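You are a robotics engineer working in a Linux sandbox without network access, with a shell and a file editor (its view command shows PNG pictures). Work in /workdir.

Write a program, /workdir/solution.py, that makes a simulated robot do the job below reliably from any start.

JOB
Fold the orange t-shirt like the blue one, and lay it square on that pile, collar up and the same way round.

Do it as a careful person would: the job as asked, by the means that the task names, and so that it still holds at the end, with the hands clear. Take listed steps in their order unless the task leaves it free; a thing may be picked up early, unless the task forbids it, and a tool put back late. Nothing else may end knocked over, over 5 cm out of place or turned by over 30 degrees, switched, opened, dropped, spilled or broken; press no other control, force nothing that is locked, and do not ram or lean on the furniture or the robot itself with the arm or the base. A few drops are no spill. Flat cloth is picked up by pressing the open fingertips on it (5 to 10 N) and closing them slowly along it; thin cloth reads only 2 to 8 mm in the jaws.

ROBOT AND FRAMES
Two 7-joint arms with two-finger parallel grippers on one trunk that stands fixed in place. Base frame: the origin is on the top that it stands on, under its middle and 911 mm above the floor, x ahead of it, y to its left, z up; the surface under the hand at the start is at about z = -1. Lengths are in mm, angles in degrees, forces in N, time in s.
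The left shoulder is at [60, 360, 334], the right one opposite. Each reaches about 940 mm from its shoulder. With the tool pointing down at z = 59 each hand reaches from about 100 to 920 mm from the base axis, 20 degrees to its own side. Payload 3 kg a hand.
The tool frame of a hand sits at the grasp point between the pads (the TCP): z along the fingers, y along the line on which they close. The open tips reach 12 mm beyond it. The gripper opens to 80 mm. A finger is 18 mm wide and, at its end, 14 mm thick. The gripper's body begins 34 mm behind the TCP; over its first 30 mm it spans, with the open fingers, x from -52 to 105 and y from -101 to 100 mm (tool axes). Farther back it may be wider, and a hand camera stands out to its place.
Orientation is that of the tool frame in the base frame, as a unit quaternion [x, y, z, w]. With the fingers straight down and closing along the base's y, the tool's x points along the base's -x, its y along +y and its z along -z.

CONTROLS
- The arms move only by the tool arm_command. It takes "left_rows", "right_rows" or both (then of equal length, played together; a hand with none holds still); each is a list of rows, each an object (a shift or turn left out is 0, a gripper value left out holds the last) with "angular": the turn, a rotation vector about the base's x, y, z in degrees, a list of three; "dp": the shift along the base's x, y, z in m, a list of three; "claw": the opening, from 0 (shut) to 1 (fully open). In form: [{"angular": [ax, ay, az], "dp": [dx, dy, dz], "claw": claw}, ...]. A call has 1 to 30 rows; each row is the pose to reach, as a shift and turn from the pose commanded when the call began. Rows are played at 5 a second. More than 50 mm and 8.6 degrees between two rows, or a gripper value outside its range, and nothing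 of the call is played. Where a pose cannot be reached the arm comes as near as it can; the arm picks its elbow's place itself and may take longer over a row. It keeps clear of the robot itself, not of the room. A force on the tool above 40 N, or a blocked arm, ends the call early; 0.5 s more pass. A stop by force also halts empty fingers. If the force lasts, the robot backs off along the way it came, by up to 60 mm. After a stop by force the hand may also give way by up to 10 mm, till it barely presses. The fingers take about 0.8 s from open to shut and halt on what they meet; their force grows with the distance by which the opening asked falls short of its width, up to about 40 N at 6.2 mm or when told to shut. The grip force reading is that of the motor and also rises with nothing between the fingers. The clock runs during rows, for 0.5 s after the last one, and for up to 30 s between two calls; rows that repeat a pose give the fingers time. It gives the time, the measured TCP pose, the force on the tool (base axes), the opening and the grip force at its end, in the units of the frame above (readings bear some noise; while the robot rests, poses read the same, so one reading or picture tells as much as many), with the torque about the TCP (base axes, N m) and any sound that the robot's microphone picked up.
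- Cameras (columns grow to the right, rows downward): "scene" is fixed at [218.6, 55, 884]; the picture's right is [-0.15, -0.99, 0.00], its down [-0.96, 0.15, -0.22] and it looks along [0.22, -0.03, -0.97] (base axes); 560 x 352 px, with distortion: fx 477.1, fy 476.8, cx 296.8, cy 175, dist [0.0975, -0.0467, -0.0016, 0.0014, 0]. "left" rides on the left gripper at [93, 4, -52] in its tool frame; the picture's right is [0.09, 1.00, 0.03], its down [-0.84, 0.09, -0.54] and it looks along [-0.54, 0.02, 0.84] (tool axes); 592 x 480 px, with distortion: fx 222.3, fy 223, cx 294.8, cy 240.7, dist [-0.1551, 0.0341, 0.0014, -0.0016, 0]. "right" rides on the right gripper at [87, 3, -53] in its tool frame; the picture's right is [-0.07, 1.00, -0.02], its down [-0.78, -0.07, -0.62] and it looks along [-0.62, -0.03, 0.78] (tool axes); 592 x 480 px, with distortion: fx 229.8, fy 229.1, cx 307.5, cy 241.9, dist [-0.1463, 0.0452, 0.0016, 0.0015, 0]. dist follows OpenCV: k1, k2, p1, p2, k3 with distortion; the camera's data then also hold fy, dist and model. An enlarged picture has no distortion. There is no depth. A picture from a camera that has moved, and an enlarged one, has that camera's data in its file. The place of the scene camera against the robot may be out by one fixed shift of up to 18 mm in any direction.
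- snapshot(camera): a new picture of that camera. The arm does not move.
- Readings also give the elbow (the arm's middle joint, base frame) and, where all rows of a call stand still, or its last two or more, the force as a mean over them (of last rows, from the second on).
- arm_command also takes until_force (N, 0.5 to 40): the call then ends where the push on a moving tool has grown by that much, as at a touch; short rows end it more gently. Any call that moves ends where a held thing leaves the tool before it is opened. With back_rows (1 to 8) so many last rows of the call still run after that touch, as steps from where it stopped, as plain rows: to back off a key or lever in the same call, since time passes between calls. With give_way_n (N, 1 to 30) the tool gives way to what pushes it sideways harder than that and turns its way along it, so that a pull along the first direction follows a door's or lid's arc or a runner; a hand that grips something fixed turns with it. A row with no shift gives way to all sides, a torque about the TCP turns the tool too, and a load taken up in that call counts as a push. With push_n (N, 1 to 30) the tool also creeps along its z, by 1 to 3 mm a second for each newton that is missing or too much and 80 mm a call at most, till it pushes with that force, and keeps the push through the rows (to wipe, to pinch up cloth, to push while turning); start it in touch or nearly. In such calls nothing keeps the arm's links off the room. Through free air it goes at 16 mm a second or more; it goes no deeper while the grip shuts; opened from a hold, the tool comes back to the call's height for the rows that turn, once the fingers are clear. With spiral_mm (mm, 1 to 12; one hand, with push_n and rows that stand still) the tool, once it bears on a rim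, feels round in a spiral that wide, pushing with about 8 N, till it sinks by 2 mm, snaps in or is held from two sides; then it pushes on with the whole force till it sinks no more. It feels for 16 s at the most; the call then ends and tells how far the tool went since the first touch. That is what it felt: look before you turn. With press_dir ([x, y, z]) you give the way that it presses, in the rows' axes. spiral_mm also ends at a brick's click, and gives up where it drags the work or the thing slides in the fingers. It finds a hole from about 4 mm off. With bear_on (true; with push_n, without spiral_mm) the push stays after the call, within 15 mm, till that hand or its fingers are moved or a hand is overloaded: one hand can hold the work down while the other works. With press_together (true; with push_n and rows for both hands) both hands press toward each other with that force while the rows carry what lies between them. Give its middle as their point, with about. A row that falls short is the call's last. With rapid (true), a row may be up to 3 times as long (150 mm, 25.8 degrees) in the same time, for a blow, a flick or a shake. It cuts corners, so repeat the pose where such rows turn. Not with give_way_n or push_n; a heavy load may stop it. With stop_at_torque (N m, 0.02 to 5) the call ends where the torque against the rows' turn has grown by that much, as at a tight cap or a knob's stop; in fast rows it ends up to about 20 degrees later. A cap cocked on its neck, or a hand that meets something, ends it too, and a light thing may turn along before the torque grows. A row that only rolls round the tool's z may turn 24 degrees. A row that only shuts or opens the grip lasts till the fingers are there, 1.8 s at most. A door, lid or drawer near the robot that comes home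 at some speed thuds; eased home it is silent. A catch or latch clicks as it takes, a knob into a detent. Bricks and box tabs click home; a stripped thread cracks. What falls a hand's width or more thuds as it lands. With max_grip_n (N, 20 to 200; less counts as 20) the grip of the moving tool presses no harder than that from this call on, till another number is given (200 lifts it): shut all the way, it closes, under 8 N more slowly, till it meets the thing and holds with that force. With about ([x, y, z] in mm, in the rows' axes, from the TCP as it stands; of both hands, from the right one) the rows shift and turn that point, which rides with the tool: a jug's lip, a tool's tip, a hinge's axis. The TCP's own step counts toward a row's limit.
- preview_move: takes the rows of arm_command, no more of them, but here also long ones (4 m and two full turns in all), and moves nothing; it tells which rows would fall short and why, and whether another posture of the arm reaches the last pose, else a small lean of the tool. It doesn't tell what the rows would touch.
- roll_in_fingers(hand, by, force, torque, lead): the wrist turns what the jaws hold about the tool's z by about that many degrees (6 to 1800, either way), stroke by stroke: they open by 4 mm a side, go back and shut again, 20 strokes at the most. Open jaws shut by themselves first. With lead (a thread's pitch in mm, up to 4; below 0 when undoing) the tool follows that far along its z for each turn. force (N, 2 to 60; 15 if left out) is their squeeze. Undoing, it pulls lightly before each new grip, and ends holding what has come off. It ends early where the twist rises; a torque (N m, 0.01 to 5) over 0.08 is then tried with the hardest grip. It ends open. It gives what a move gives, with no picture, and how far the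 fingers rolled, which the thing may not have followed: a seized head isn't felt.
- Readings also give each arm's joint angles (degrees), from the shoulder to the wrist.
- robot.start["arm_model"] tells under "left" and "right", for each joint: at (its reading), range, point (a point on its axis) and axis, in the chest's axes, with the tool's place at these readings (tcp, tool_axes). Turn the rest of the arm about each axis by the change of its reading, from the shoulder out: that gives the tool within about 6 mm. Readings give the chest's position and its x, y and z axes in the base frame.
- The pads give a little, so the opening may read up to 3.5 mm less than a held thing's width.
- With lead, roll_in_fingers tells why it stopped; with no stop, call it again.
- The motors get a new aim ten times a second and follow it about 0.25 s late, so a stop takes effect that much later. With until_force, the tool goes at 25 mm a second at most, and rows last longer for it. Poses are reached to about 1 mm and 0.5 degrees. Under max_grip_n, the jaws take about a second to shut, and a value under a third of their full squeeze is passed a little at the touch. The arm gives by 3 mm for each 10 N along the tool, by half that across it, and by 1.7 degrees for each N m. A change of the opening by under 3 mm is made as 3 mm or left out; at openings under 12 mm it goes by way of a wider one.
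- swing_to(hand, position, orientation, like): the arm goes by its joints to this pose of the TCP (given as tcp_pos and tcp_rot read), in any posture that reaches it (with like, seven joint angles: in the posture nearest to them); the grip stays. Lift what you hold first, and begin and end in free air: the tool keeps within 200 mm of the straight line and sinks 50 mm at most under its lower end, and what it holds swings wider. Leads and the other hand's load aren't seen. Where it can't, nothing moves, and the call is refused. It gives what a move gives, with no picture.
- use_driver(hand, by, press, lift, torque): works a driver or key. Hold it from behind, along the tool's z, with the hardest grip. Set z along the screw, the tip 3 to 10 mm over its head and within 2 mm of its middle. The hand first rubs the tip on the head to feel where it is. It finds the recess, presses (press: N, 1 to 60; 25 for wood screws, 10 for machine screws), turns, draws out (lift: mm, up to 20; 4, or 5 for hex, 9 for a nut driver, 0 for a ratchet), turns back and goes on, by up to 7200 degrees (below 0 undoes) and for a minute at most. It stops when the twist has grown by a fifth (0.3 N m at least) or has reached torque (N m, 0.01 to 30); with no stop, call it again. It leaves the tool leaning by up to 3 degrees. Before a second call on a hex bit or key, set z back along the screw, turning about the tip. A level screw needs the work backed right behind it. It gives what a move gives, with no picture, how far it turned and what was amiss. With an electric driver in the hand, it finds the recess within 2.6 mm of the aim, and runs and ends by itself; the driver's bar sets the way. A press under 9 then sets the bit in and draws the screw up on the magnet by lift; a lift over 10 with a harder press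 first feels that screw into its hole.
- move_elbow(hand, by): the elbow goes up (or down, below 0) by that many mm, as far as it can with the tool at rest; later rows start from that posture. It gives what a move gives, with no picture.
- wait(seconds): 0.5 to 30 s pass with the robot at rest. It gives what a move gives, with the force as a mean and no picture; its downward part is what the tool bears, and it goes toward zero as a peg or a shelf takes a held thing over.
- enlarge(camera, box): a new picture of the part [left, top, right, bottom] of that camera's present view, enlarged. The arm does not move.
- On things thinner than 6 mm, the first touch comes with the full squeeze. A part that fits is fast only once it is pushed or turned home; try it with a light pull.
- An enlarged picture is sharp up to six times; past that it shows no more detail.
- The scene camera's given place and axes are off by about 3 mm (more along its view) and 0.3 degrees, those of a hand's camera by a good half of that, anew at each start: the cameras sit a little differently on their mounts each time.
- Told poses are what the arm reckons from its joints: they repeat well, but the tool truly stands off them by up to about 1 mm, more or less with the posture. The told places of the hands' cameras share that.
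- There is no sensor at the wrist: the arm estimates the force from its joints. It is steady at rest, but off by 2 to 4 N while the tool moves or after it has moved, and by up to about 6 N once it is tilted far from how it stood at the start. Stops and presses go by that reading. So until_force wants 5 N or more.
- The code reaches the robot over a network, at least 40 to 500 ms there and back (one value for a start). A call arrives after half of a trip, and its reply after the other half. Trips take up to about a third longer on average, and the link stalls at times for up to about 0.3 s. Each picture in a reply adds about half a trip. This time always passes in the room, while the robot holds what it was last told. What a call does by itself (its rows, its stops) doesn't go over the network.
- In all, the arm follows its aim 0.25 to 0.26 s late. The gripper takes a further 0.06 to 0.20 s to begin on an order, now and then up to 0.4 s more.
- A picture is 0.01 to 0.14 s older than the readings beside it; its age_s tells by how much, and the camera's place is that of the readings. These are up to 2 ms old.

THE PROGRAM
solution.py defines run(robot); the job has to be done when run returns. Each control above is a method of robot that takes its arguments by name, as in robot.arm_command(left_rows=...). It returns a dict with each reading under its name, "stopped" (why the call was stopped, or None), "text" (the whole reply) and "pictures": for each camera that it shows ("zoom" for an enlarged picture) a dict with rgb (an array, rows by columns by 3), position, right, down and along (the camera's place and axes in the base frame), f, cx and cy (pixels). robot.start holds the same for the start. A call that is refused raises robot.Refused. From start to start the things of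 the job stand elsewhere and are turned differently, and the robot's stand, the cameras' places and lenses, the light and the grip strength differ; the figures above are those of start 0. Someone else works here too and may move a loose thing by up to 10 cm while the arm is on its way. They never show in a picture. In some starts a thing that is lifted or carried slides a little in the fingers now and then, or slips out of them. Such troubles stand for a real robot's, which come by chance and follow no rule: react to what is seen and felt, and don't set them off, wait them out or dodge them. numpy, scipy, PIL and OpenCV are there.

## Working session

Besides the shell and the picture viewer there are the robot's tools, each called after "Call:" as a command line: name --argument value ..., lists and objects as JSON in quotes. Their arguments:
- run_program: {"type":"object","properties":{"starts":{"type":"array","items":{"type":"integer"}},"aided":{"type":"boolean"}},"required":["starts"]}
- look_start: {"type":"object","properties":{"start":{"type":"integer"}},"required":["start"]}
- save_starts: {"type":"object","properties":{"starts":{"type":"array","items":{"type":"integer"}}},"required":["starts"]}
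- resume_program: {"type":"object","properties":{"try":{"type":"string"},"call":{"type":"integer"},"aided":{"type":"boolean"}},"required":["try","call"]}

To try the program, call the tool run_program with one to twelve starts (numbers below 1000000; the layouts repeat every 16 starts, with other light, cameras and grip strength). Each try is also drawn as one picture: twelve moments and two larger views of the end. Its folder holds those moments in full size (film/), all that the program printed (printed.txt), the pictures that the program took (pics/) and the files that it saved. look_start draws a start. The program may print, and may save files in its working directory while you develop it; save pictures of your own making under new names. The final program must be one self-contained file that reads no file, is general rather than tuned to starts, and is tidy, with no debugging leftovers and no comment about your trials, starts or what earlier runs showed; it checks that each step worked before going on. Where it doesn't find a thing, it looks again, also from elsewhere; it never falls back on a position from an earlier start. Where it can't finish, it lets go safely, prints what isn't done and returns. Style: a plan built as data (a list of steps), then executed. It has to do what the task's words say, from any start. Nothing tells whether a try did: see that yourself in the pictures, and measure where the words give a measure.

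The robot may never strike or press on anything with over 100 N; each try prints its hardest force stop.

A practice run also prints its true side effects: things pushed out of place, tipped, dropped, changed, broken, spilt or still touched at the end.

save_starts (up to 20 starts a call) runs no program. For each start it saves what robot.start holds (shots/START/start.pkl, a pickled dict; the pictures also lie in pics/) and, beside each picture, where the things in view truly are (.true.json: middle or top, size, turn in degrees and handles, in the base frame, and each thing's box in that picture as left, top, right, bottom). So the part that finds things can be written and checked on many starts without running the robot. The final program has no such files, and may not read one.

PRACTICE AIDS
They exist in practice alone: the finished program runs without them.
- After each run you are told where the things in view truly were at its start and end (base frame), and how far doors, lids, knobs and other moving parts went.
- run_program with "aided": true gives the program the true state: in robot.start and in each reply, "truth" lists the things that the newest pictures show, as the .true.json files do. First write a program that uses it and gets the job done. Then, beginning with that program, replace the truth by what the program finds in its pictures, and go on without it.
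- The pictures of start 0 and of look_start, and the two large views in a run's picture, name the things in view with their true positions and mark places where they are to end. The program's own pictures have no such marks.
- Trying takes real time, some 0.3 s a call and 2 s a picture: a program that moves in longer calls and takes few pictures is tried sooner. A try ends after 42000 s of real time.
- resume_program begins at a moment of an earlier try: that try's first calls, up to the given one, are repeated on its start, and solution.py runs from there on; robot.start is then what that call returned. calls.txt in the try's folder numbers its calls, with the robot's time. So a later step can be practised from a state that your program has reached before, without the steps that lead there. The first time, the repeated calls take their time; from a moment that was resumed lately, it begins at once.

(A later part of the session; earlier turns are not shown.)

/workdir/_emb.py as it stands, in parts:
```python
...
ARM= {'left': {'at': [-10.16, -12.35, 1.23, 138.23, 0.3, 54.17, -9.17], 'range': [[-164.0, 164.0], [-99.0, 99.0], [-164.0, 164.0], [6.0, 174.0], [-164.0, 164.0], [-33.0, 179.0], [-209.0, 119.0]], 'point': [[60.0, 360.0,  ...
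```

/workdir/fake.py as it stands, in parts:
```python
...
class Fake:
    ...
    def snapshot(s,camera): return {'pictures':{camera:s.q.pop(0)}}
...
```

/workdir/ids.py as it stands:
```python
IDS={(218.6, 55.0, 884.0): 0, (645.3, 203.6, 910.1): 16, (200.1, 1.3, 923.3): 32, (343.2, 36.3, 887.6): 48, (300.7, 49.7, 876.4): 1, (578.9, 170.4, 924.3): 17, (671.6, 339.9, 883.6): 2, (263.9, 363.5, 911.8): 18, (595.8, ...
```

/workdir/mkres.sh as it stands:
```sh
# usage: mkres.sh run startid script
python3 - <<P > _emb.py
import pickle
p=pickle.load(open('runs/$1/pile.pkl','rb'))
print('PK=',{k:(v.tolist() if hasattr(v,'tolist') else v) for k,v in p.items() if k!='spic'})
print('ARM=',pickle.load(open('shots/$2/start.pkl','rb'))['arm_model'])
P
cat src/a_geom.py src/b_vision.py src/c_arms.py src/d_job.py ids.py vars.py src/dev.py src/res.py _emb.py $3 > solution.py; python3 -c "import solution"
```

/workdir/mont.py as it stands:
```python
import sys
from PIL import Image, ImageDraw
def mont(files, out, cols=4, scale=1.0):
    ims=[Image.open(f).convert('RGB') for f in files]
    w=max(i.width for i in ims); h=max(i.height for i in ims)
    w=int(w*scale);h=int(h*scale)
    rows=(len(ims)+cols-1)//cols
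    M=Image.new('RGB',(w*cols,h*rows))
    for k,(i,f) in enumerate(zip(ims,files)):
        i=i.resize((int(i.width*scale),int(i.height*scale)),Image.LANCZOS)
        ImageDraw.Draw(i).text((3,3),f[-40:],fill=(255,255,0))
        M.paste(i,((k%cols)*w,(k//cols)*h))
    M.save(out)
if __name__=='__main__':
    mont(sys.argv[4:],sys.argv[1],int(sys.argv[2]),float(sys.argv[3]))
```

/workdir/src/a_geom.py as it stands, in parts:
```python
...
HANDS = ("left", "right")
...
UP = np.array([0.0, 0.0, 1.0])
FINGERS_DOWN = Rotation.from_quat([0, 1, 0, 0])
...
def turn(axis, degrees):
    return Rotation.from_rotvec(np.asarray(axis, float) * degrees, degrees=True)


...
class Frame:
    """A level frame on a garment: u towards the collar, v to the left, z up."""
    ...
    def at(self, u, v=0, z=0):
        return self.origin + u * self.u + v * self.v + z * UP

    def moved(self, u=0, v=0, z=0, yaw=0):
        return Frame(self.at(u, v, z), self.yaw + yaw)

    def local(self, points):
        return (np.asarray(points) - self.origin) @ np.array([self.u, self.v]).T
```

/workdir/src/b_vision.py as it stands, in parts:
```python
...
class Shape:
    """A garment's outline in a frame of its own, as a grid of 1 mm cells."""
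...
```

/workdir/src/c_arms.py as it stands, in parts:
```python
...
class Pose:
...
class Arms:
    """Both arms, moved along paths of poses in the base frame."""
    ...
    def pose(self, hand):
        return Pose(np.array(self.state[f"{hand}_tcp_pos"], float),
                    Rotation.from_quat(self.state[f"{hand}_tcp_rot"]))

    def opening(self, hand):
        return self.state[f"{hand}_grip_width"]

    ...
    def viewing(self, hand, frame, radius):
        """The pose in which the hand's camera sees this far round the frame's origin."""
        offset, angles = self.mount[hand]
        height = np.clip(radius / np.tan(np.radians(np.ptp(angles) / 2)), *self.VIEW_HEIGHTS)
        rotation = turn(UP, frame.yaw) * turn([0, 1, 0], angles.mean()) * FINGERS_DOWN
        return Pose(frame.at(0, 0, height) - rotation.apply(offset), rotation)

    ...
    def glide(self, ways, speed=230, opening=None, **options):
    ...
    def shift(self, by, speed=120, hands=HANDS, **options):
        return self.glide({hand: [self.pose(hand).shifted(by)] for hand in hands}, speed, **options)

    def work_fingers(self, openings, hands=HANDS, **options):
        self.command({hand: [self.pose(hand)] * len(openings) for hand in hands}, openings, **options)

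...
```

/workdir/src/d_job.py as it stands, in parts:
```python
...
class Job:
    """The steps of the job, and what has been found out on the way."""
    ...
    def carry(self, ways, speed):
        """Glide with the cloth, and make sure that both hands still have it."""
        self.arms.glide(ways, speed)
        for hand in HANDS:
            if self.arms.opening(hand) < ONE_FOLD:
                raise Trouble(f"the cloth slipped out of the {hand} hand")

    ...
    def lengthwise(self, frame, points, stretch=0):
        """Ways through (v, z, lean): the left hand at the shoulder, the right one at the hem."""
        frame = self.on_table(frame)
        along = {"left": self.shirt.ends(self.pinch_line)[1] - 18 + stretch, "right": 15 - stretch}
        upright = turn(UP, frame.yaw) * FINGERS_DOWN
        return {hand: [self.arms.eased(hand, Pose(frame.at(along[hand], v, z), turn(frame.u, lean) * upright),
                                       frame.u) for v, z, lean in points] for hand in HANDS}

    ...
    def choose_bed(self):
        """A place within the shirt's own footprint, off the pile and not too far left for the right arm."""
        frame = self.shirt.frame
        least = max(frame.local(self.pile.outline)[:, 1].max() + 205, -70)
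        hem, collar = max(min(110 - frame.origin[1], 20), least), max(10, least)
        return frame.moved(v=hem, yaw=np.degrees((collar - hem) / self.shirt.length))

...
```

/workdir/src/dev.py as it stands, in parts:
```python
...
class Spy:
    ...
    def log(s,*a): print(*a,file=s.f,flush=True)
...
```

View /workdir/m1.png

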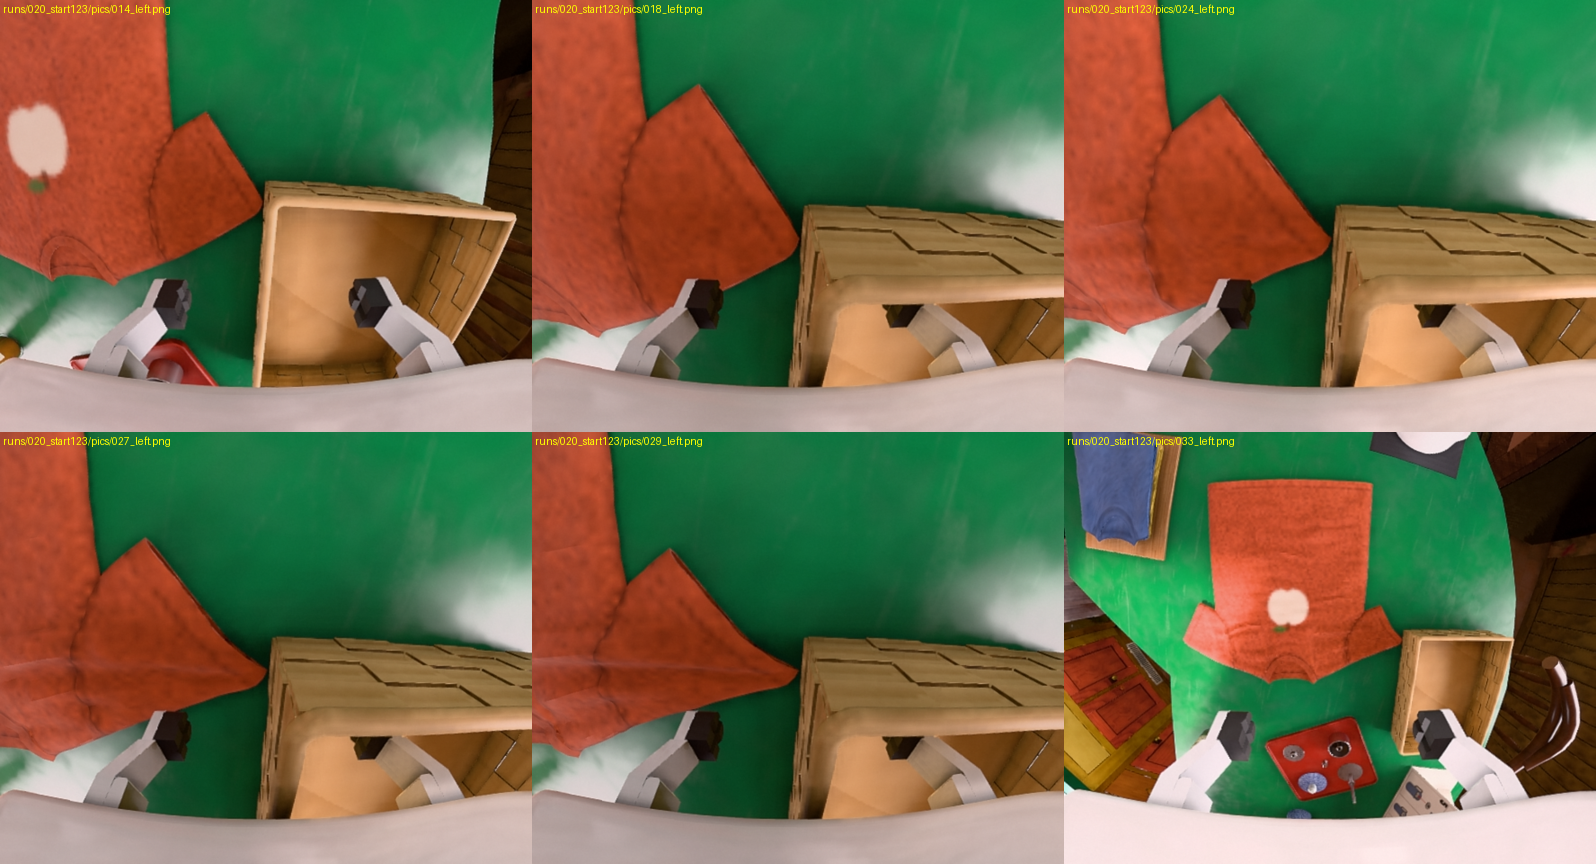

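```bash
cd /workdir && cat > x2.py <<'E'
def run(robot):
    spy=Spy(robot); st=dict(robot.start); st['arm_model']=ARM; spy.start=st
    Arms.camera_mount=lambda s,h: (np.array([88,0,-52]),np.array([-15,50]))
    job=Job(spy); a=job.arms
    f=Frame([238,123,-0.7],13.2); u,v=f.local([517,447,0]); up=turn(UP,f.yaw)*FINGERS_DOWN
    def tl(tag,cam='left'):
        spy.snapshot(camera=cam); b=spy.truth.get('splint basket'); spy.log('@'+tag,spy.truth['orange t-shirt']['own_corners'],b['centre'],b['yaw'],b['tilt'])
        return spy.truth['orange t-shirt']['own_corners'][3]
    a.glide({'left':[Pose(f.at(u,v+5,150),turn(f.v,15)*up)],'right':[Pose(f.at(u,-60,150),up)]},opening=80)
    a.shift(-80*UP,80,['left'])
    a.shift(-45*UP,25,['left'],until_force=6)
    a.work_fingers([80]*5,['left'],push_n=25,bear_on=True)
    tl('held')
    a.glide({'right':[Pose(f.at(u,-60,30),up)]},opening=40)
    a.shift(-30*UP,25,['right'],until_force=6)
    a.work_fingers([40]*5+list(np.linspace(40,0,6)),['right'],push_n=8.5)
    a.shift(10*UP,50,['right'])
    for k in range(8):
        a.shift(-(25 if k==0 else 10)*f.v,40,['right']); spy.log('@F',a.state['left_contact_force'],a.state['right_contact_force']); c=tl('pull')
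        if c[1]<425 or abs(a.state['right_contact_force'][1])>22: break
    a.work_fingers([40],['right'])
    a.shift(120*UP)
    a.glide({'left':[a.viewing('left',f.moved(220,60),300)],'right':[Pose(np.array([450,-230,300]),up)]})
    tl('end')
E
sh mkres.sh 018_start125 11 x2.py
```

```text
(no output)
```

Call:
resume_program --try "018_start123" --call 9 --aided true

```text
start 123: the program crashed; ended at 37 s after 23 calls; force stops 1, the hardest at 41 N; side effects: none; picture: runs/021_start123/film.png
truly, at the start (base frame, mm): orange t-shirt middle [463.0, 176.0, 2.0], its own corners (two of the hem, then the upper outer ends) [[200.0, 285.0, 1.0], [275.0, -39.0, 2.0], [632.0, -44.0, 2.0], [517.0, 447.0, 7.0]], the middle of its top edge [660.0, 222.0, 1.0], 100% lying open; cider vinegar bottle middle [900.0, 16.0, 106.0], turned -67.0 degrees; splint basket middle [605.0, 577.0, 42.0], turned -80.0 degrees; folded blue t-shirt middle [320.0, -235.0, 37.0]
truly, at the end (base frame, mm): orange t-shirt middle [517.0, 80.0, 10.0], its own corners (two of the hem, then the upper outer ends) [[445.0, 287.0, 1.0], [280.0, 5.0, 1.0], [634.0, -104.0, 0.0], [588.0, 162.0, 22.0]], the middle of its top edge [661.0, 121.0, 9.0], 62% lying open; splint basket middle [601.0, 577.0, 42.0], turned -79.0 degrees; cider vinegar bottle middle [900.0, 16.0, 106.0], turned -67.0 degrees; coffee strainer middle [819.0, 359.0, 21.0], turned 33.0 degrees; spreader disc middle [892.0, 248.0, 9.0], turned 33.0 degrees; coil spring middle [905.0, 341.0, 11.0], turned 33.0 degrees; red tray middle [910.0, 340.0, 5.0], turned 33.0 degrees; folded blue t-shirt middle [320.0, -235.0, 37.0]; pump stem middle [928.0, 423.0, 55.0], turned 33.0 degrees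; folded yellow t-shirt middle [314.0, -241.0, 17.0]; linen board middle [318.0, -239.0, 3.0], turned -92.0 degrees
truly, parts that move: peninsula drawer slides from 0 (shut) to 382 (open) mm: 59 at the start, 59 to 59 on the way, 59 at the end
Traceback (most recent call last):
  File "solution.py", line 863, in run
    a.shift(120*UP)
    ~~~~~~~^^^^^^^^
  File "solution.py", line 441, in shift
    return self.glide({hand: [self.pose(hand).shifted(by)] for hand in hands}, speed, **options)
           ~~~~~~~~~~^^^^^^^^^^^^^^^^^^^^^^^^^^^^^^^^^^^^^^^^^^^^^^^^^^^^^^^^^^^^^^^^^^^^^^^^^^^
  File "solution.py", line 436, in glide
    if self.command(part, None if opening is None else [opening] * count, **options):
       ~~~~~~~~~~~~^^^^^^^^^^^^^^^^^^^^^^^^^^^^^^^^^^^^^^^^^^^^^^^^^^^^^^^^^^^^^^^^^
  File "solution.py", line 414, in command
    raise OutOfReach(f"the {hand} hand ended {gap:.0f} mm short of its place")
<run_path>.OutOfReach: the left hand ended 12 mm short of its place
```

```bash
cd /workdir && grep '^@' runs/021_start123/log.txt | cut -c1-220;  python3 mont.py m1.png 3 0.8 $(ls runs/021_start123/pics/*_left.png | tail -6)
```

```text
@held [[200.0, 285.0, 1.0], [275.0, -39.0, 2.0], [632.0, -44.0, 2.0], [517.0, 447.0, 7.0]] [606.0, 577.0, 42.0] -80.0 0
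@F [-4.7, -2.0, 27.9] [-0.1, 4.0, 0.6]
@pull [[227.0, 291.0, 1.0], [281.0, -35.0, 1.0], [640.0, -35.0, 1.0], [515.0, 443.0, 7.0]] [606.0, 577.0, 42.0] -80.0 0
@F [-4.6, -2.0, 27.8] [-0.5, 5.8, 1.3]
@pull [[234.0, 293.0, 1.0], [280.0, -34.0, 1.0], [639.0, -43.0, 1.0], [515.0, 441.0, 7.0]] [606.0, 577.0, 42.0] -80.0 0
@F [-3.6, -3.9, 27.7] [-1.7, 9.1, 0.5]
@pull [[240.0, 294.0, 1.0], [278.0, -34.0, 1.0], [638.0, -52.0, 1.0], [515.0, 440.0, 7.0]] [606.0, 577.0, 42.0] -80.0 0
@F [-3.4, -6.4, 27.9] [-1.7, 11.6, 0.9]
@pull [[247.0, 295.0, 1.0], [277.0, -33.0, 1.0], [637.0, -59.0, 1.0], [516.0, 437.0, 8.0]] [605.0, 576.0, 42.0] -80.0 0
@F [3.5, -9.7, 25.0] [-2.4, 15.2, 2.0]
@pull [[254.0, 295.0, 1.0], [276.0, -32.0, 1.0], [636.0, -67.0, 1.0], [517.0, 434.0, 8.0]] [605.0, 574.0, 42.0] -79.0 0
@F [1.1, -7.4, 25.8] [1.6, -1.7, 2.0]
@pull [[446.0, 287.0, 1.0], [280.0, 5.0, 1.0], [635.0, -102.0, 1.0], [595.0, 153.0, 22.0]] [605.0, 575.0, 42.0] -79.0 0
```

View /workdir/m1.png

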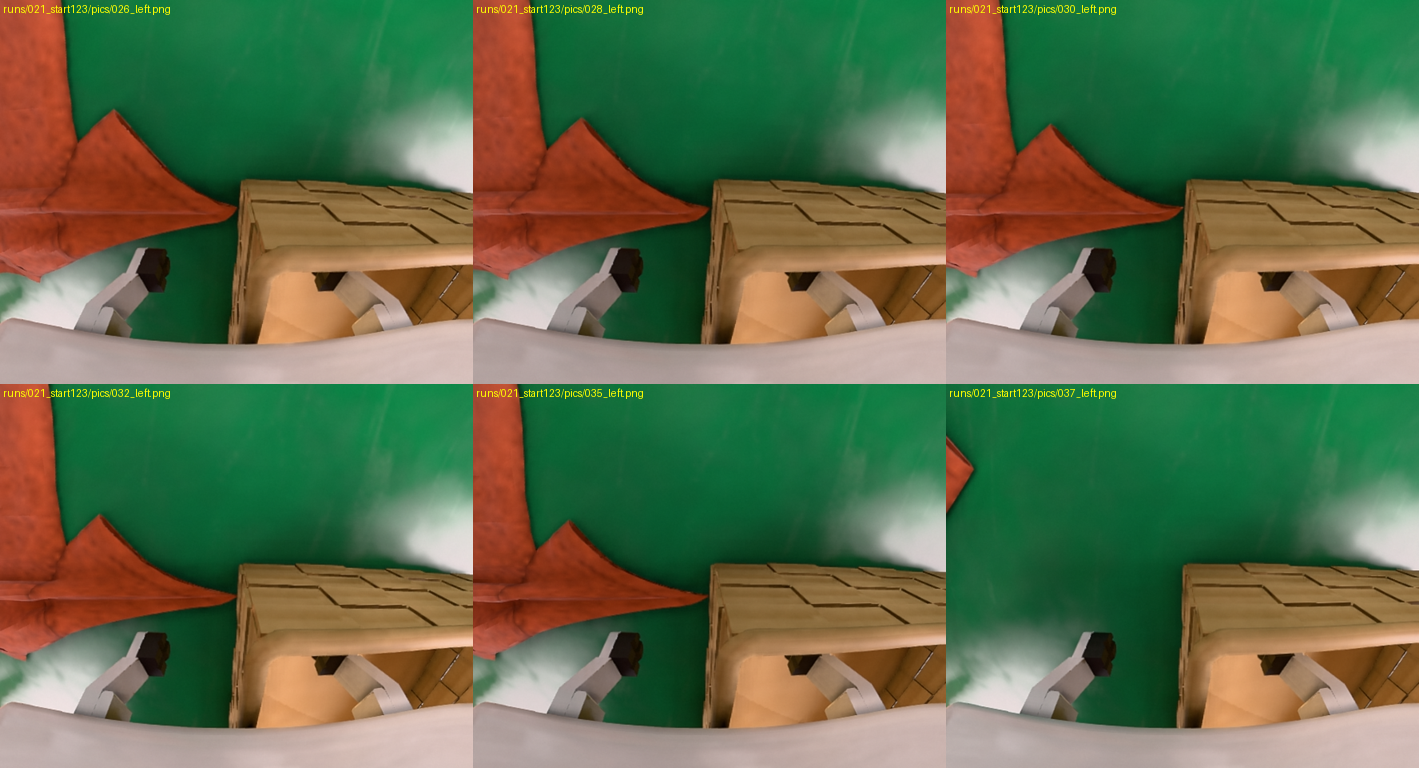

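```bash
cd /workdir; grep -v '^@' runs/021_start123/log.txt | sed -E 's/q=\[[^]]*\]//g' | cut -c1-260; ls runs/021_start123 runs/021_start123/film
```

```text
 #1 t=11.6 L [516 452 149] fz=0.3 w=79.9 g=0.1  R [588 144 150] fz=0.9 w=79.9 g=0.0 
 #2 t=13.6 L [516 452  70] fz=0.1 w=79.9 g=0.2  R [588 143 150] fz=0.9 w=79.9 g=0.0 
 #3 t=15.3 L [517 452  55] fz=-1.2 w=79.9 g=0.1  R [588 144 150] fz=0.8 w=79.9 g=0.1  stops so far: 1, the hardest at 41 N stopped in row 6 (left hand): the force on the tool passed its limit at 41 N (the readings are from after the stop); the commanded pose i
 #4 t=16.9 L [518 452  54] fz=25.2 w=79.9 g=0.1  R [588 143 150] fz=0.8 w=79.9 g=0.1  stops so far: 1, the hardest at 41 N
 #6 t=18.6 L [518 452  54] fz=27.8 w=79.9 g=0.1  R [588 144  29] fz=2.1 w=40.0 g=0.0  stops so far: 1, the hardest at 41 N
 #7 t=20.4 L [518 452  54] fz=27.5 w=79.9 g=0.0  R [588 144  15] fz=3.6 w=40.0 g=0.0  stops so far: 1, the hardest at 41 N stopped in row 6 (right hand): the force on the tool changed by as much as was asked; the commanded pose now lies on the row's line, as f
 #8 t=23.4 L [518 452  54] fz=27.6 w=79.9 g=0.2  R [589 145  14] fz=7.7 w=3.2 g=44.6  stops so far: 1, the hardest at 41 N
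 #9 t=24.6 L [518 452  54] fz=27.7 w=79.9 g=0.0  R [588 144  20] fz=0.9 w=3.2 g=44.8  stops so far: 1, the hardest at 41 N
 #10 t=26.3 L [518 452  54] fz=27.9 w=79.9 g=0.1  R [593 122  20] fz=0.6 w=3.2 g=45.0  stops so far: 1, the hardest at 41 N
 #12 t=27.8 L [518 452  54] fz=27.8 w=79.9 g=0.0  R [595 113  20] fz=1.3 w=3.2 g=45.0  stops so far: 1, the hardest at 41 N
 #14 t=29.3 L [519 452  55] fz=27.7 w=79.9 g=0.0  R [597 104  20] fz=0.5 w=3.2 g=44.9  stops so far: 1, the hardest at 41 N
 #16 t=30.8 L [519 450  54] fz=27.9 w=79.9 g=0.0  R [598  96  22] fz=0.9 w=3.2 g=45.1  stops so far: 1, the hardest at 41 N
 #18 t=32.3 L [520 449  54] fz=25.0 w=79.9 g=0.1  R [600  88  21] fz=2.0 w=3.2 g=45.6  stops so far: 1, the hardest at 41 N
 #20 t=33.8 L [519 450  54] fz=25.8 w=79.9 g=0.0  R [606  71  20] fz=2.0 w=3.2 g=45.0  stops so far: 1, the hardest at 41 N
 #22 t=35.0 L [519 450  54] fz=25.8 w=79.9 g=0.1  R [606  71  20] fz=1.8 w=40.0 g=0.1  stops so far: 1, the hardest at 41 N
 #23 t=37.2 L [514 452 163] fz=1.0 w=79.9 g=0.1  R [605  71 140] fz=-0.2 w=40.0 g=0.1  stops so far: 1, the hardest at 41 N
runs/021_start123:
calls.txt
film
film.png
log.txt
pics
printed.txt
solution.py

runs/021_start123/film:
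00_8s.png
01_8s.png
02_14s.png
03_14s.png
04_20s.png
05_20s.png
06_26s.png
07_26s.png
08_32s.png
09_32s.png
10_37s.png
11_37s.png
```

View /workdir/runs/021_start123/film.png

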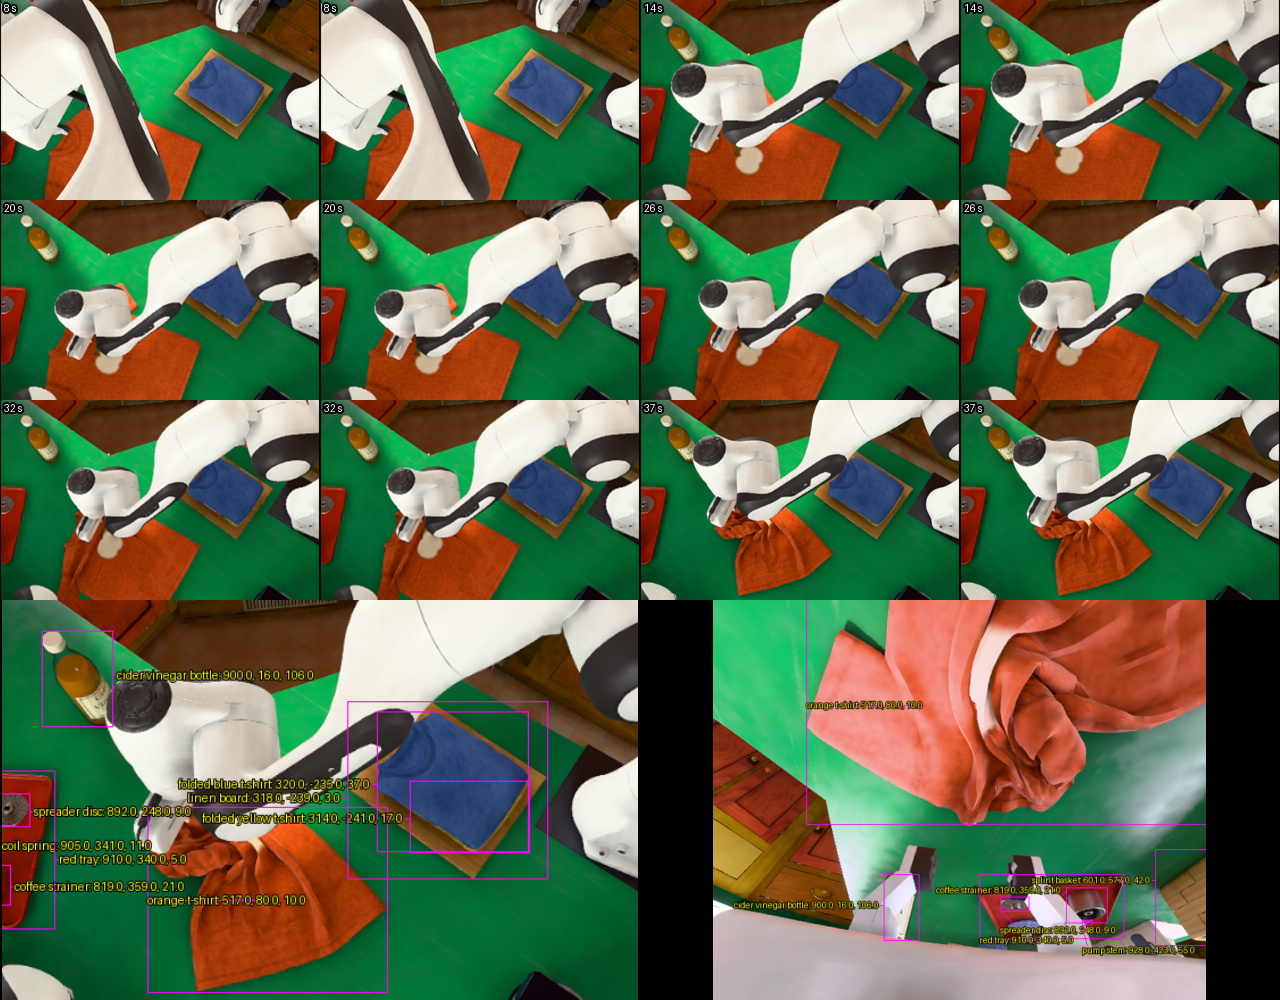

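```bash
cd /workdir && cat > x2.py <<'E'
def run(robot):
    spy=Spy(robot); st=dict(robot.start); st['arm_model']=ARM; spy.start=st
    Arms.camera_mount=lambda s,h: (np.array([88,0,-52]),np.array([-15,50]))
    job=Job(spy); a=job.arms
    f=Frame([234,123,-0.7],13.2); job.table=-0.7
    pts=[(0,-166),(280,-166),(262,-205),(345,-259),(447,-50),(435,0),(447,50),(345,259),(262,205),(280,166),(0,166)]
    job.shirt=Shape(np.array([f.at(*p) for p in pts]),f)
    g=Frame([211,-234,41],-2); job.pile=Shape(np.array([g.at(*p) for p in [(0,-88),(212,-88),(212,88),(0,88)]]),g)
    uL=f.local(a.pose('left').position)[0]; job.shirt.ends=lambda v:(0,uL+18)
    spy.log('@hands',f.local(a.pose('left').position),f.local(a.pose('right').position))
    def tl(tag,cam='left'):
        spy.snapshot(camera=cam); b=spy.truth.get('splint basket') or {}; spy.log('@'+tag,spy.truth['orange t-shirt']['own_corners'],b.get('centre'),b.get('yaw'),b.get('tilt'),a.state['left_contact_force'])
    line=job.pinch_line
    def W(*legs):
        ws=[job.lengthwise(fr,[(v,z,0)],stretch=4) for fr,v,z in legs]
        return {h:[w[h][0] for w in ws] for h in HANDS}
    over=lambda s: f.moved(v=60*s,yaw=22*s)
    job.carry(W((f,line,40),(over(.5),line,190),(over(1),line,300)),170); tl('300')
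    job.carry(W((over(1),line,370)),100); tl('370')
    job.carry(W((over(1),line,450)),100); tl('450')
    bed=job.choose_bed(); edge=job.half_width
    job.carry(W((bed,edge-280,420)),150); tl('back')
E
sh mkres.sh 018_start125 11 x2.py
```

```text
(no output)
```

Call:
resume_program --try "018_start123" --call 15 --aided true

```text
start 123: the program ran to its end; ended at 30 s after 8 calls; force stops 0; side effects: child tee is still touched; picture: runs/022_start123/film.png
truly, at the start (base frame, mm): orange t-shirt middle [463.0, 176.0, 2.0], its own corners (two of the hem, then the upper outer ends) [[200.0, 285.0, 1.0], [275.0, -39.0, 2.0], [632.0, -44.0, 2.0], [517.0, 447.0, 7.0]], the middle of its top edge [660.0, 222.0, 1.0], 100% lying open; cider vinegar bottle middle [900.0, 16.0, 106.0], turned -67.0 degrees; splint basket middle [605.0, 577.0, 42.0], turned -80.0 degrees; folded blue t-shirt middle [320.0, -235.0, 37.0]
truly, at the end (base frame, mm): orange t-shirt middle [517.0, 6.0, 305.0], its own corners (two of the hem, then the upper outer ends) [[306.0, -60.0, 185.0], [298.0, -86.0, 340.0], [634.0, 3.0, 251.0], [602.0, 114.0, 94.0]], the middle of its top edge [705.0, 54.0, 344.0], 23% lying open; cider vinegar bottle middle [900.0, 16.0, 106.0], turned -67.0 degrees; folded blue t-shirt middle [320.0, -235.0, 37.0]; splint basket middle [612.0, 281.0, 81.0], turned -48.0 degrees; folded yellow t-shirt middle [314.0, -241.0, 17.0]; linen board middle [318.0, -239.0, 3.0], turned -92.0 degrees
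truly, parts that move: peninsula drawer slides from 0 (shut) to 382 (open) mm: 59 at the start, 59 to 59 on the way, 59 at the end
```

```bash
cd /workdir && d=$(ls -d runs/02*_start123 | tail -1); echo $d; cut -c1-240 $d/log.txt;  python3 mont.py m1.png 4 0.65 $(ls $d/pics/*_left.png | tail -4)
```

```text
runs/022_start123
@hands [416.21901262 -76.97781194] [ 13.61223774 -75.09238965]
 #1 t=22.0 L [606 362 296] fz=0.3 w=2.9 g=45.0 q=[-8, 2, 8, 122, 0, 56, 35] R [272 125 296] fz=0.9 w=3.2 g=37.2 q=[32, -1, 35, 125, 0, 56, 31]
@300 [[276.0, 151.0, 61.0], [272.0, 114.0, 216.0], [561.0, 307.0, 129.0], [515.0, 433.0, 7.0]] [604.0, 568.0, 42.0] -79.0 0 [-0.9, -0.6, 0.3]
 #3 t=23.9 L [607 362 368] fz=-0.7 w=2.9 g=45.2 q=[-8, -2, 8, 115, 0, 67, 35] R [273 126 369] fz=-0.1 w=3.2 g=37.0 q=[31, -5, 34, 118, 3, 66, 29]
@370 [[263.0, 150.0, 135.0], [273.0, 115.0, 289.0], [561.0, 308.0, 201.0], [540.0, 326.0, 30.0]] [601.0, 482.0, 52.0] -65.0 6 [-2.3, -0.3, -0.7]
 #5 t=26.0 L [607 362 450] fz=-1.8 w=2.9 g=44.8 q=[-8, -3, 7, 105, 0, 78, 34] R [273 126 450] fz=-1.1 w=3.2 g=36.6 q=[31, -7, 33, 108, 4, 78, 28]
@450 [[270.0, 139.0, 214.0], [273.0, 115.0, 370.0], [564.0, 305.0, 282.0], [532.0, 353.0, 113.0]] [590.0, 508.0, 88.0] -65.0 28 [-3.1, 0.0, -1.8]
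 #7 t=29.4 L [696  37 419] fz=-1.1 w=2.9 g=45.1 q=[16, 33, 18, 60, -10, 88, 48] R [303 -78 420] fz=-0.2 w=3.2 g=36.9 q=[26, -36, 18, 138, 11, 77, 22]
@back [[306.0, -60.0, 185.0], [299.0, -87.0, 340.0], [634.0, 1.0, 251.0], [602.0, 116.0, 95.0]] [612.0, 282.0, 81.0] -48.0 23 [-2.5, 0.3, -1.1]
```

View /workdir/m1.png

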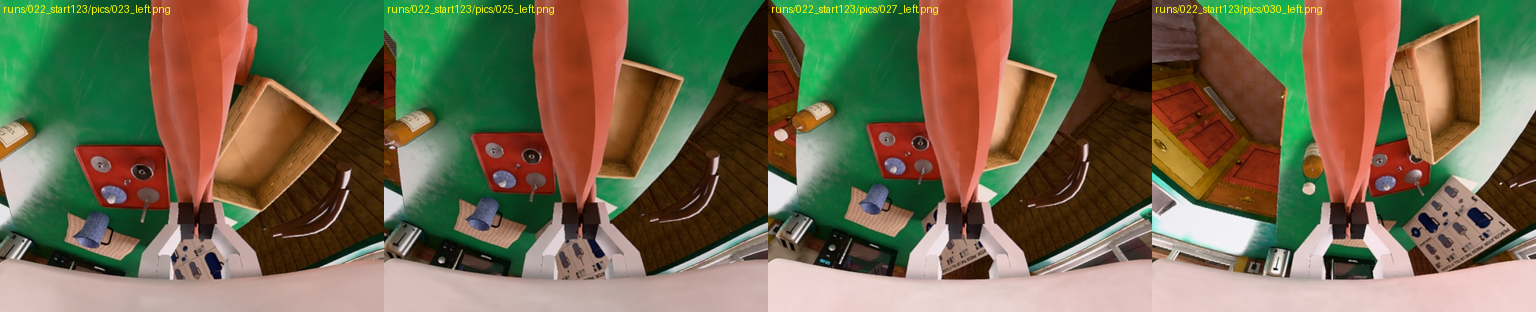

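```bash
cd /workdir && cat > x2.py <<'E'
def run(robot):
    spy=Spy(robot); st=dict(robot.start); st['arm_model']=ARM; spy.start=st
    Arms.camera_mount=lambda s,h: (np.array([88,0,-52]),np.array([-15,50]))
    job=Job(spy); a=job.arms
    f=Frame([238,123,-0.7],13.2); u,v=f.local([517,447,0]); tip=f.moved(u,259); up=turn(UP,f.yaw+90)*FINGERS_DOWN
    def tl(tag,cam='right'):
        spy.snapshot(camera=cam); b=spy.truth.get('splint basket') or {}; spy.log('@'+tag,spy.truth['orange t-shirt']['own_corners'],b.get('centre'),b.get('yaw'),b.get('tilt'),a.state['left_contact_force'],a.state['left_torque'],a.opening('left'))
    P=lambda v,z,lean: Pose(tip.at(-10,v,z),turn(f.u,lean)*up)
    watch=Pose(np.array([380,60,200]),turn(UP,70)*turn([0,1,0],-40)*FINGERS_DOWN)
    a.glide({'left':[P(-45,170,20)],'right':[watch]},opening=40)
    a.glide({'left':[P(-45,32,20)]},120)
    a.shift(-35*UP,25,['left'],until_force=6)
    a.work_fingers([40]*5+list(np.linspace(40,0,6)),['left'],push_n=8.5)
    tl('pinched')
    for lean in (5,-10,-20,-30):
        r=np.radians; reach=lambda t: 45/np.cos(r(t))-66*np.tan(r(t))
        a.glide({'left':[P(-45-reach(lean)+reach(20)+8,20,lean)]},40); tl(f'lean{lean}')
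    a.glide({'left':[P(-75,20,0)]},60)
    a.work_fingers([40],['left'])
    a.shift(150*UP,hands=['left'])
    a.glide({'left':[a.viewing('left',f.moved(220,60),300)],'right':[Pose(np.array([450,-230,300]),FINGERS_DOWN)]},opening=80)
    tl('end','left')
E
sh mkres.sh 018_start125 11 x2.py
```

```text
(no output)
```

Call:
resume_program --try "018_start123" --call 9 --aided true

```text
start 123: the program ran to its end; ended at 36 s after 18 calls; force stops 0; side effects: none; picture: runs/023_start123/film.png
truly, at the start (base frame, mm): orange t-shirt middle [463.0, 176.0, 2.0], its own corners (two of the hem, then the upper outer ends) [[200.0, 285.0, 1.0], [275.0, -39.0, 2.0], [632.0, -44.0, 2.0], [517.0, 447.0, 7.0]], the middle of its top edge [660.0, 222.0, 1.0], 100% lying open; cider vinegar bottle middle [900.0, 16.0, 106.0], turned -67.0 degrees; splint basket middle [605.0, 577.0, 42.0], turned -80.0 degrees; folded blue t-shirt middle [320.0, -235.0, 37.0]
truly, at the end (base frame, mm): orange t-shirt middle [468.0, 182.0, 3.0], its own corners (two of the hem, then the upper outer ends) [[210.0, 302.0, 1.0], [276.0, -25.0, 1.0], [634.0, -37.0, 2.0], [527.0, 417.0, 5.0]], the middle of its top edge [661.0, 227.0, 1.0], 100% lying open; folded blue t-shirt middle [320.0, -235.0, 37.0]; folded yellow t-shirt middle [314.0, -241.0, 17.0]; linen board middle [318.0, -239.0, 3.0], turned -92.0 degrees
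```

```bash
cd /workdir && d=$(ls -d runs/02*_start123 | tail -1); echo $d; cut -c1-240 $d/log.txt;  python3 mont.py m1.png 3 0.85 $(ls $d/pics/*.png | tail -6)
```

```text
runs/023_start123
 #1 t=13.4 L [516 408 169] fz=-0.4 w=40.0 g=0.1 q=[-94, -39, 96, 141, 29, 44, 82] R [380  61 200] fz=1.3 w=40.0 g=0.0 q=[66, 6, -7, 138, 109, 8, -117]
 #2 t=15.6 L [516 408  32] fz=0.7 w=40.0 g=0.1 q=[-116, -47, 126, 138, 43, 29, 78] R [380  60 200] fz=1.2 w=40.0 g=0.1 q=[66, 6, -7, 138, 108, 8, -117]
 #3 t=17.4 L [516 409  16] fz=2.7 w=40.0 g=0.1 q=[-119, -49, 129, 136, 45, 27, 78] R [380  60 200] fz=1.3 w=40.0 g=0.1 q=[66, 6, -7, 138, 108, 8, -117] stopped in row 6 (left hand): the force on the tool changed by as much as was asked; the
 #4 t=20.8 L [517 409  16] fz=9.6 w=3.2 g=36.4 q=[-119, -49, 129, 136, 45, 28, 78] R [380  60 200] fz=1.3 w=40.0 g=0.0 q=[66, 6, -7, 138, 108, 8, -117]
@pinched [[209.0, 302.0, 1.0], [276.0, -25.0, 2.0], [634.0, -37.0, 2.0], [516.0, 446.0, 7.0]] [605.0, 577.0, 42.0] -80.0 0 [-0.4, -0.2, 9.6] [0.03, -0.11, 0.06] 3.2
 #6 t=22.4 L [517 401  17] fz=3.3 w=2.9 g=36.6 q=[-131, -39, 137, 138, 56, 25, 62] R [380  61 200] fz=1.3 w=40.0 g=0.0 q=[66, 6, -7, 138, 108, 8, -117]
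@lean5 [[210.0, 302.0, 1.0], [276.0, -25.0, 2.0], [634.0, -37.0, 2.0], [514.0, 441.0, 6.0]] [605.0, 575.0, 42.0] -80.0 0 [-2.2, 0.2, 3.3] [0.34, -0.14, -0.01] 2.9
 #8 t=24.0 L [523 386  22] fz=9.7 w=2.9 g=36.5 q=[-133, -37, 137, 136, 71, 32, 46] R [380  60 200] fz=1.2 w=40.0 g=0.0 q=[66, 6, -7, 138, 108, 8, -117]
@lean-10 [[210.0, 302.0, 1.0], [276.0, -25.0, 2.0], [634.0, -37.0, 2.0], [516.0, 430.0, 7.0]] [605.0, 571.0, 42.0] -78.0 0 [-1.2, 3.2, 9.7] [1.84, 0.28, -0.36] 2.9
 #10 t=25.7 L [525 367  18] fz=7.9 w=2.9 g=36.5 q=[-137, -38, 135, 135, 84, 48, 34] R [380  60 200] fz=1.3 w=40.0 g=0.1 q=[66, 6, -7, 138, 108, 8, -117]
@lean-20 [[210.0, 302.0, 1.0], [276.0, -25.0, 2.0], [634.0, -37.0, 2.0], [528.0, 397.0, 2.0]] [604.0, 578.0, 42.0] -80.0 0 [-1.8, 0.4, 7.9] [0.12, 0.05, 0.11] 2.9
 #12 t=27.4 L [529 351  18] fz=5.0 w=2.9 g=36.6 q=[-137, -39, 134, 134, 89, 55, 30] R [380  60 200] fz=1.3 w=40.0 g=0.1 q=[66, 6, -7, 138, 108, 8, -117]
@lean-30 [[211.0, 302.0, 2.0], [276.0, -25.0, 1.0], [634.0, -37.0, 2.0], [534.0, 379.0, 1.0]] [604.0, 578.0, 42.0] -80.0 0 [-1.0, -0.6, 5.0] [0.24, 0.05, 0.0] 2.9
 #14 t=29.3 L [523 379  19] fz=0.1 w=2.9 g=36.4 q=[-119, -47, 127, 135, 73, 38, 52] R [380  60 200] fz=1.3 w=40.0 g=0.1 q=[66, 6, -7, 138, 108, 8, -117]
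 #15 t=30.5 L [523 380  19] fz=0.2 w=40.0 g=0.0 q=[-120, -47, 127, 135, 73, 38, 52] R [380  60 200] fz=1.4 w=40.0 g=0.0 q=[66, 6, -7, 138, 108, 8, -117]
 #16 t=32.8 L [522 379 169] fz=1.0 w=40.0 g=0.1 q=[-94, -35, 94, 141, 50, 48, 66] R [380  60 200] fz=1.3 w=40.0 g=0.0 q=[66, 6, -7, 138, 109, 8, -117]
 #17 t=36.2 L [505 247 394] fz=0.4 w=79.9 g=0.0 q=[-61, -20, 64, 115, 21, 92, 9] R [ 450 -230  300] fz=1.5 w=79.9 g=0.1 q=[11, -22, 7, 146, 3, 55, 16]
@end [[210.0, 302.0, 1.0], [276.0, -25.0, 1.0], [634.0, -37.0, 2.0], [527.0, 417.0, 5.0]] [604.0, 578.0, 42.0] -80.0 0 [-2.3, 1.9, 0.4] [-0.18, -0.24, 0.19] 79.9
```

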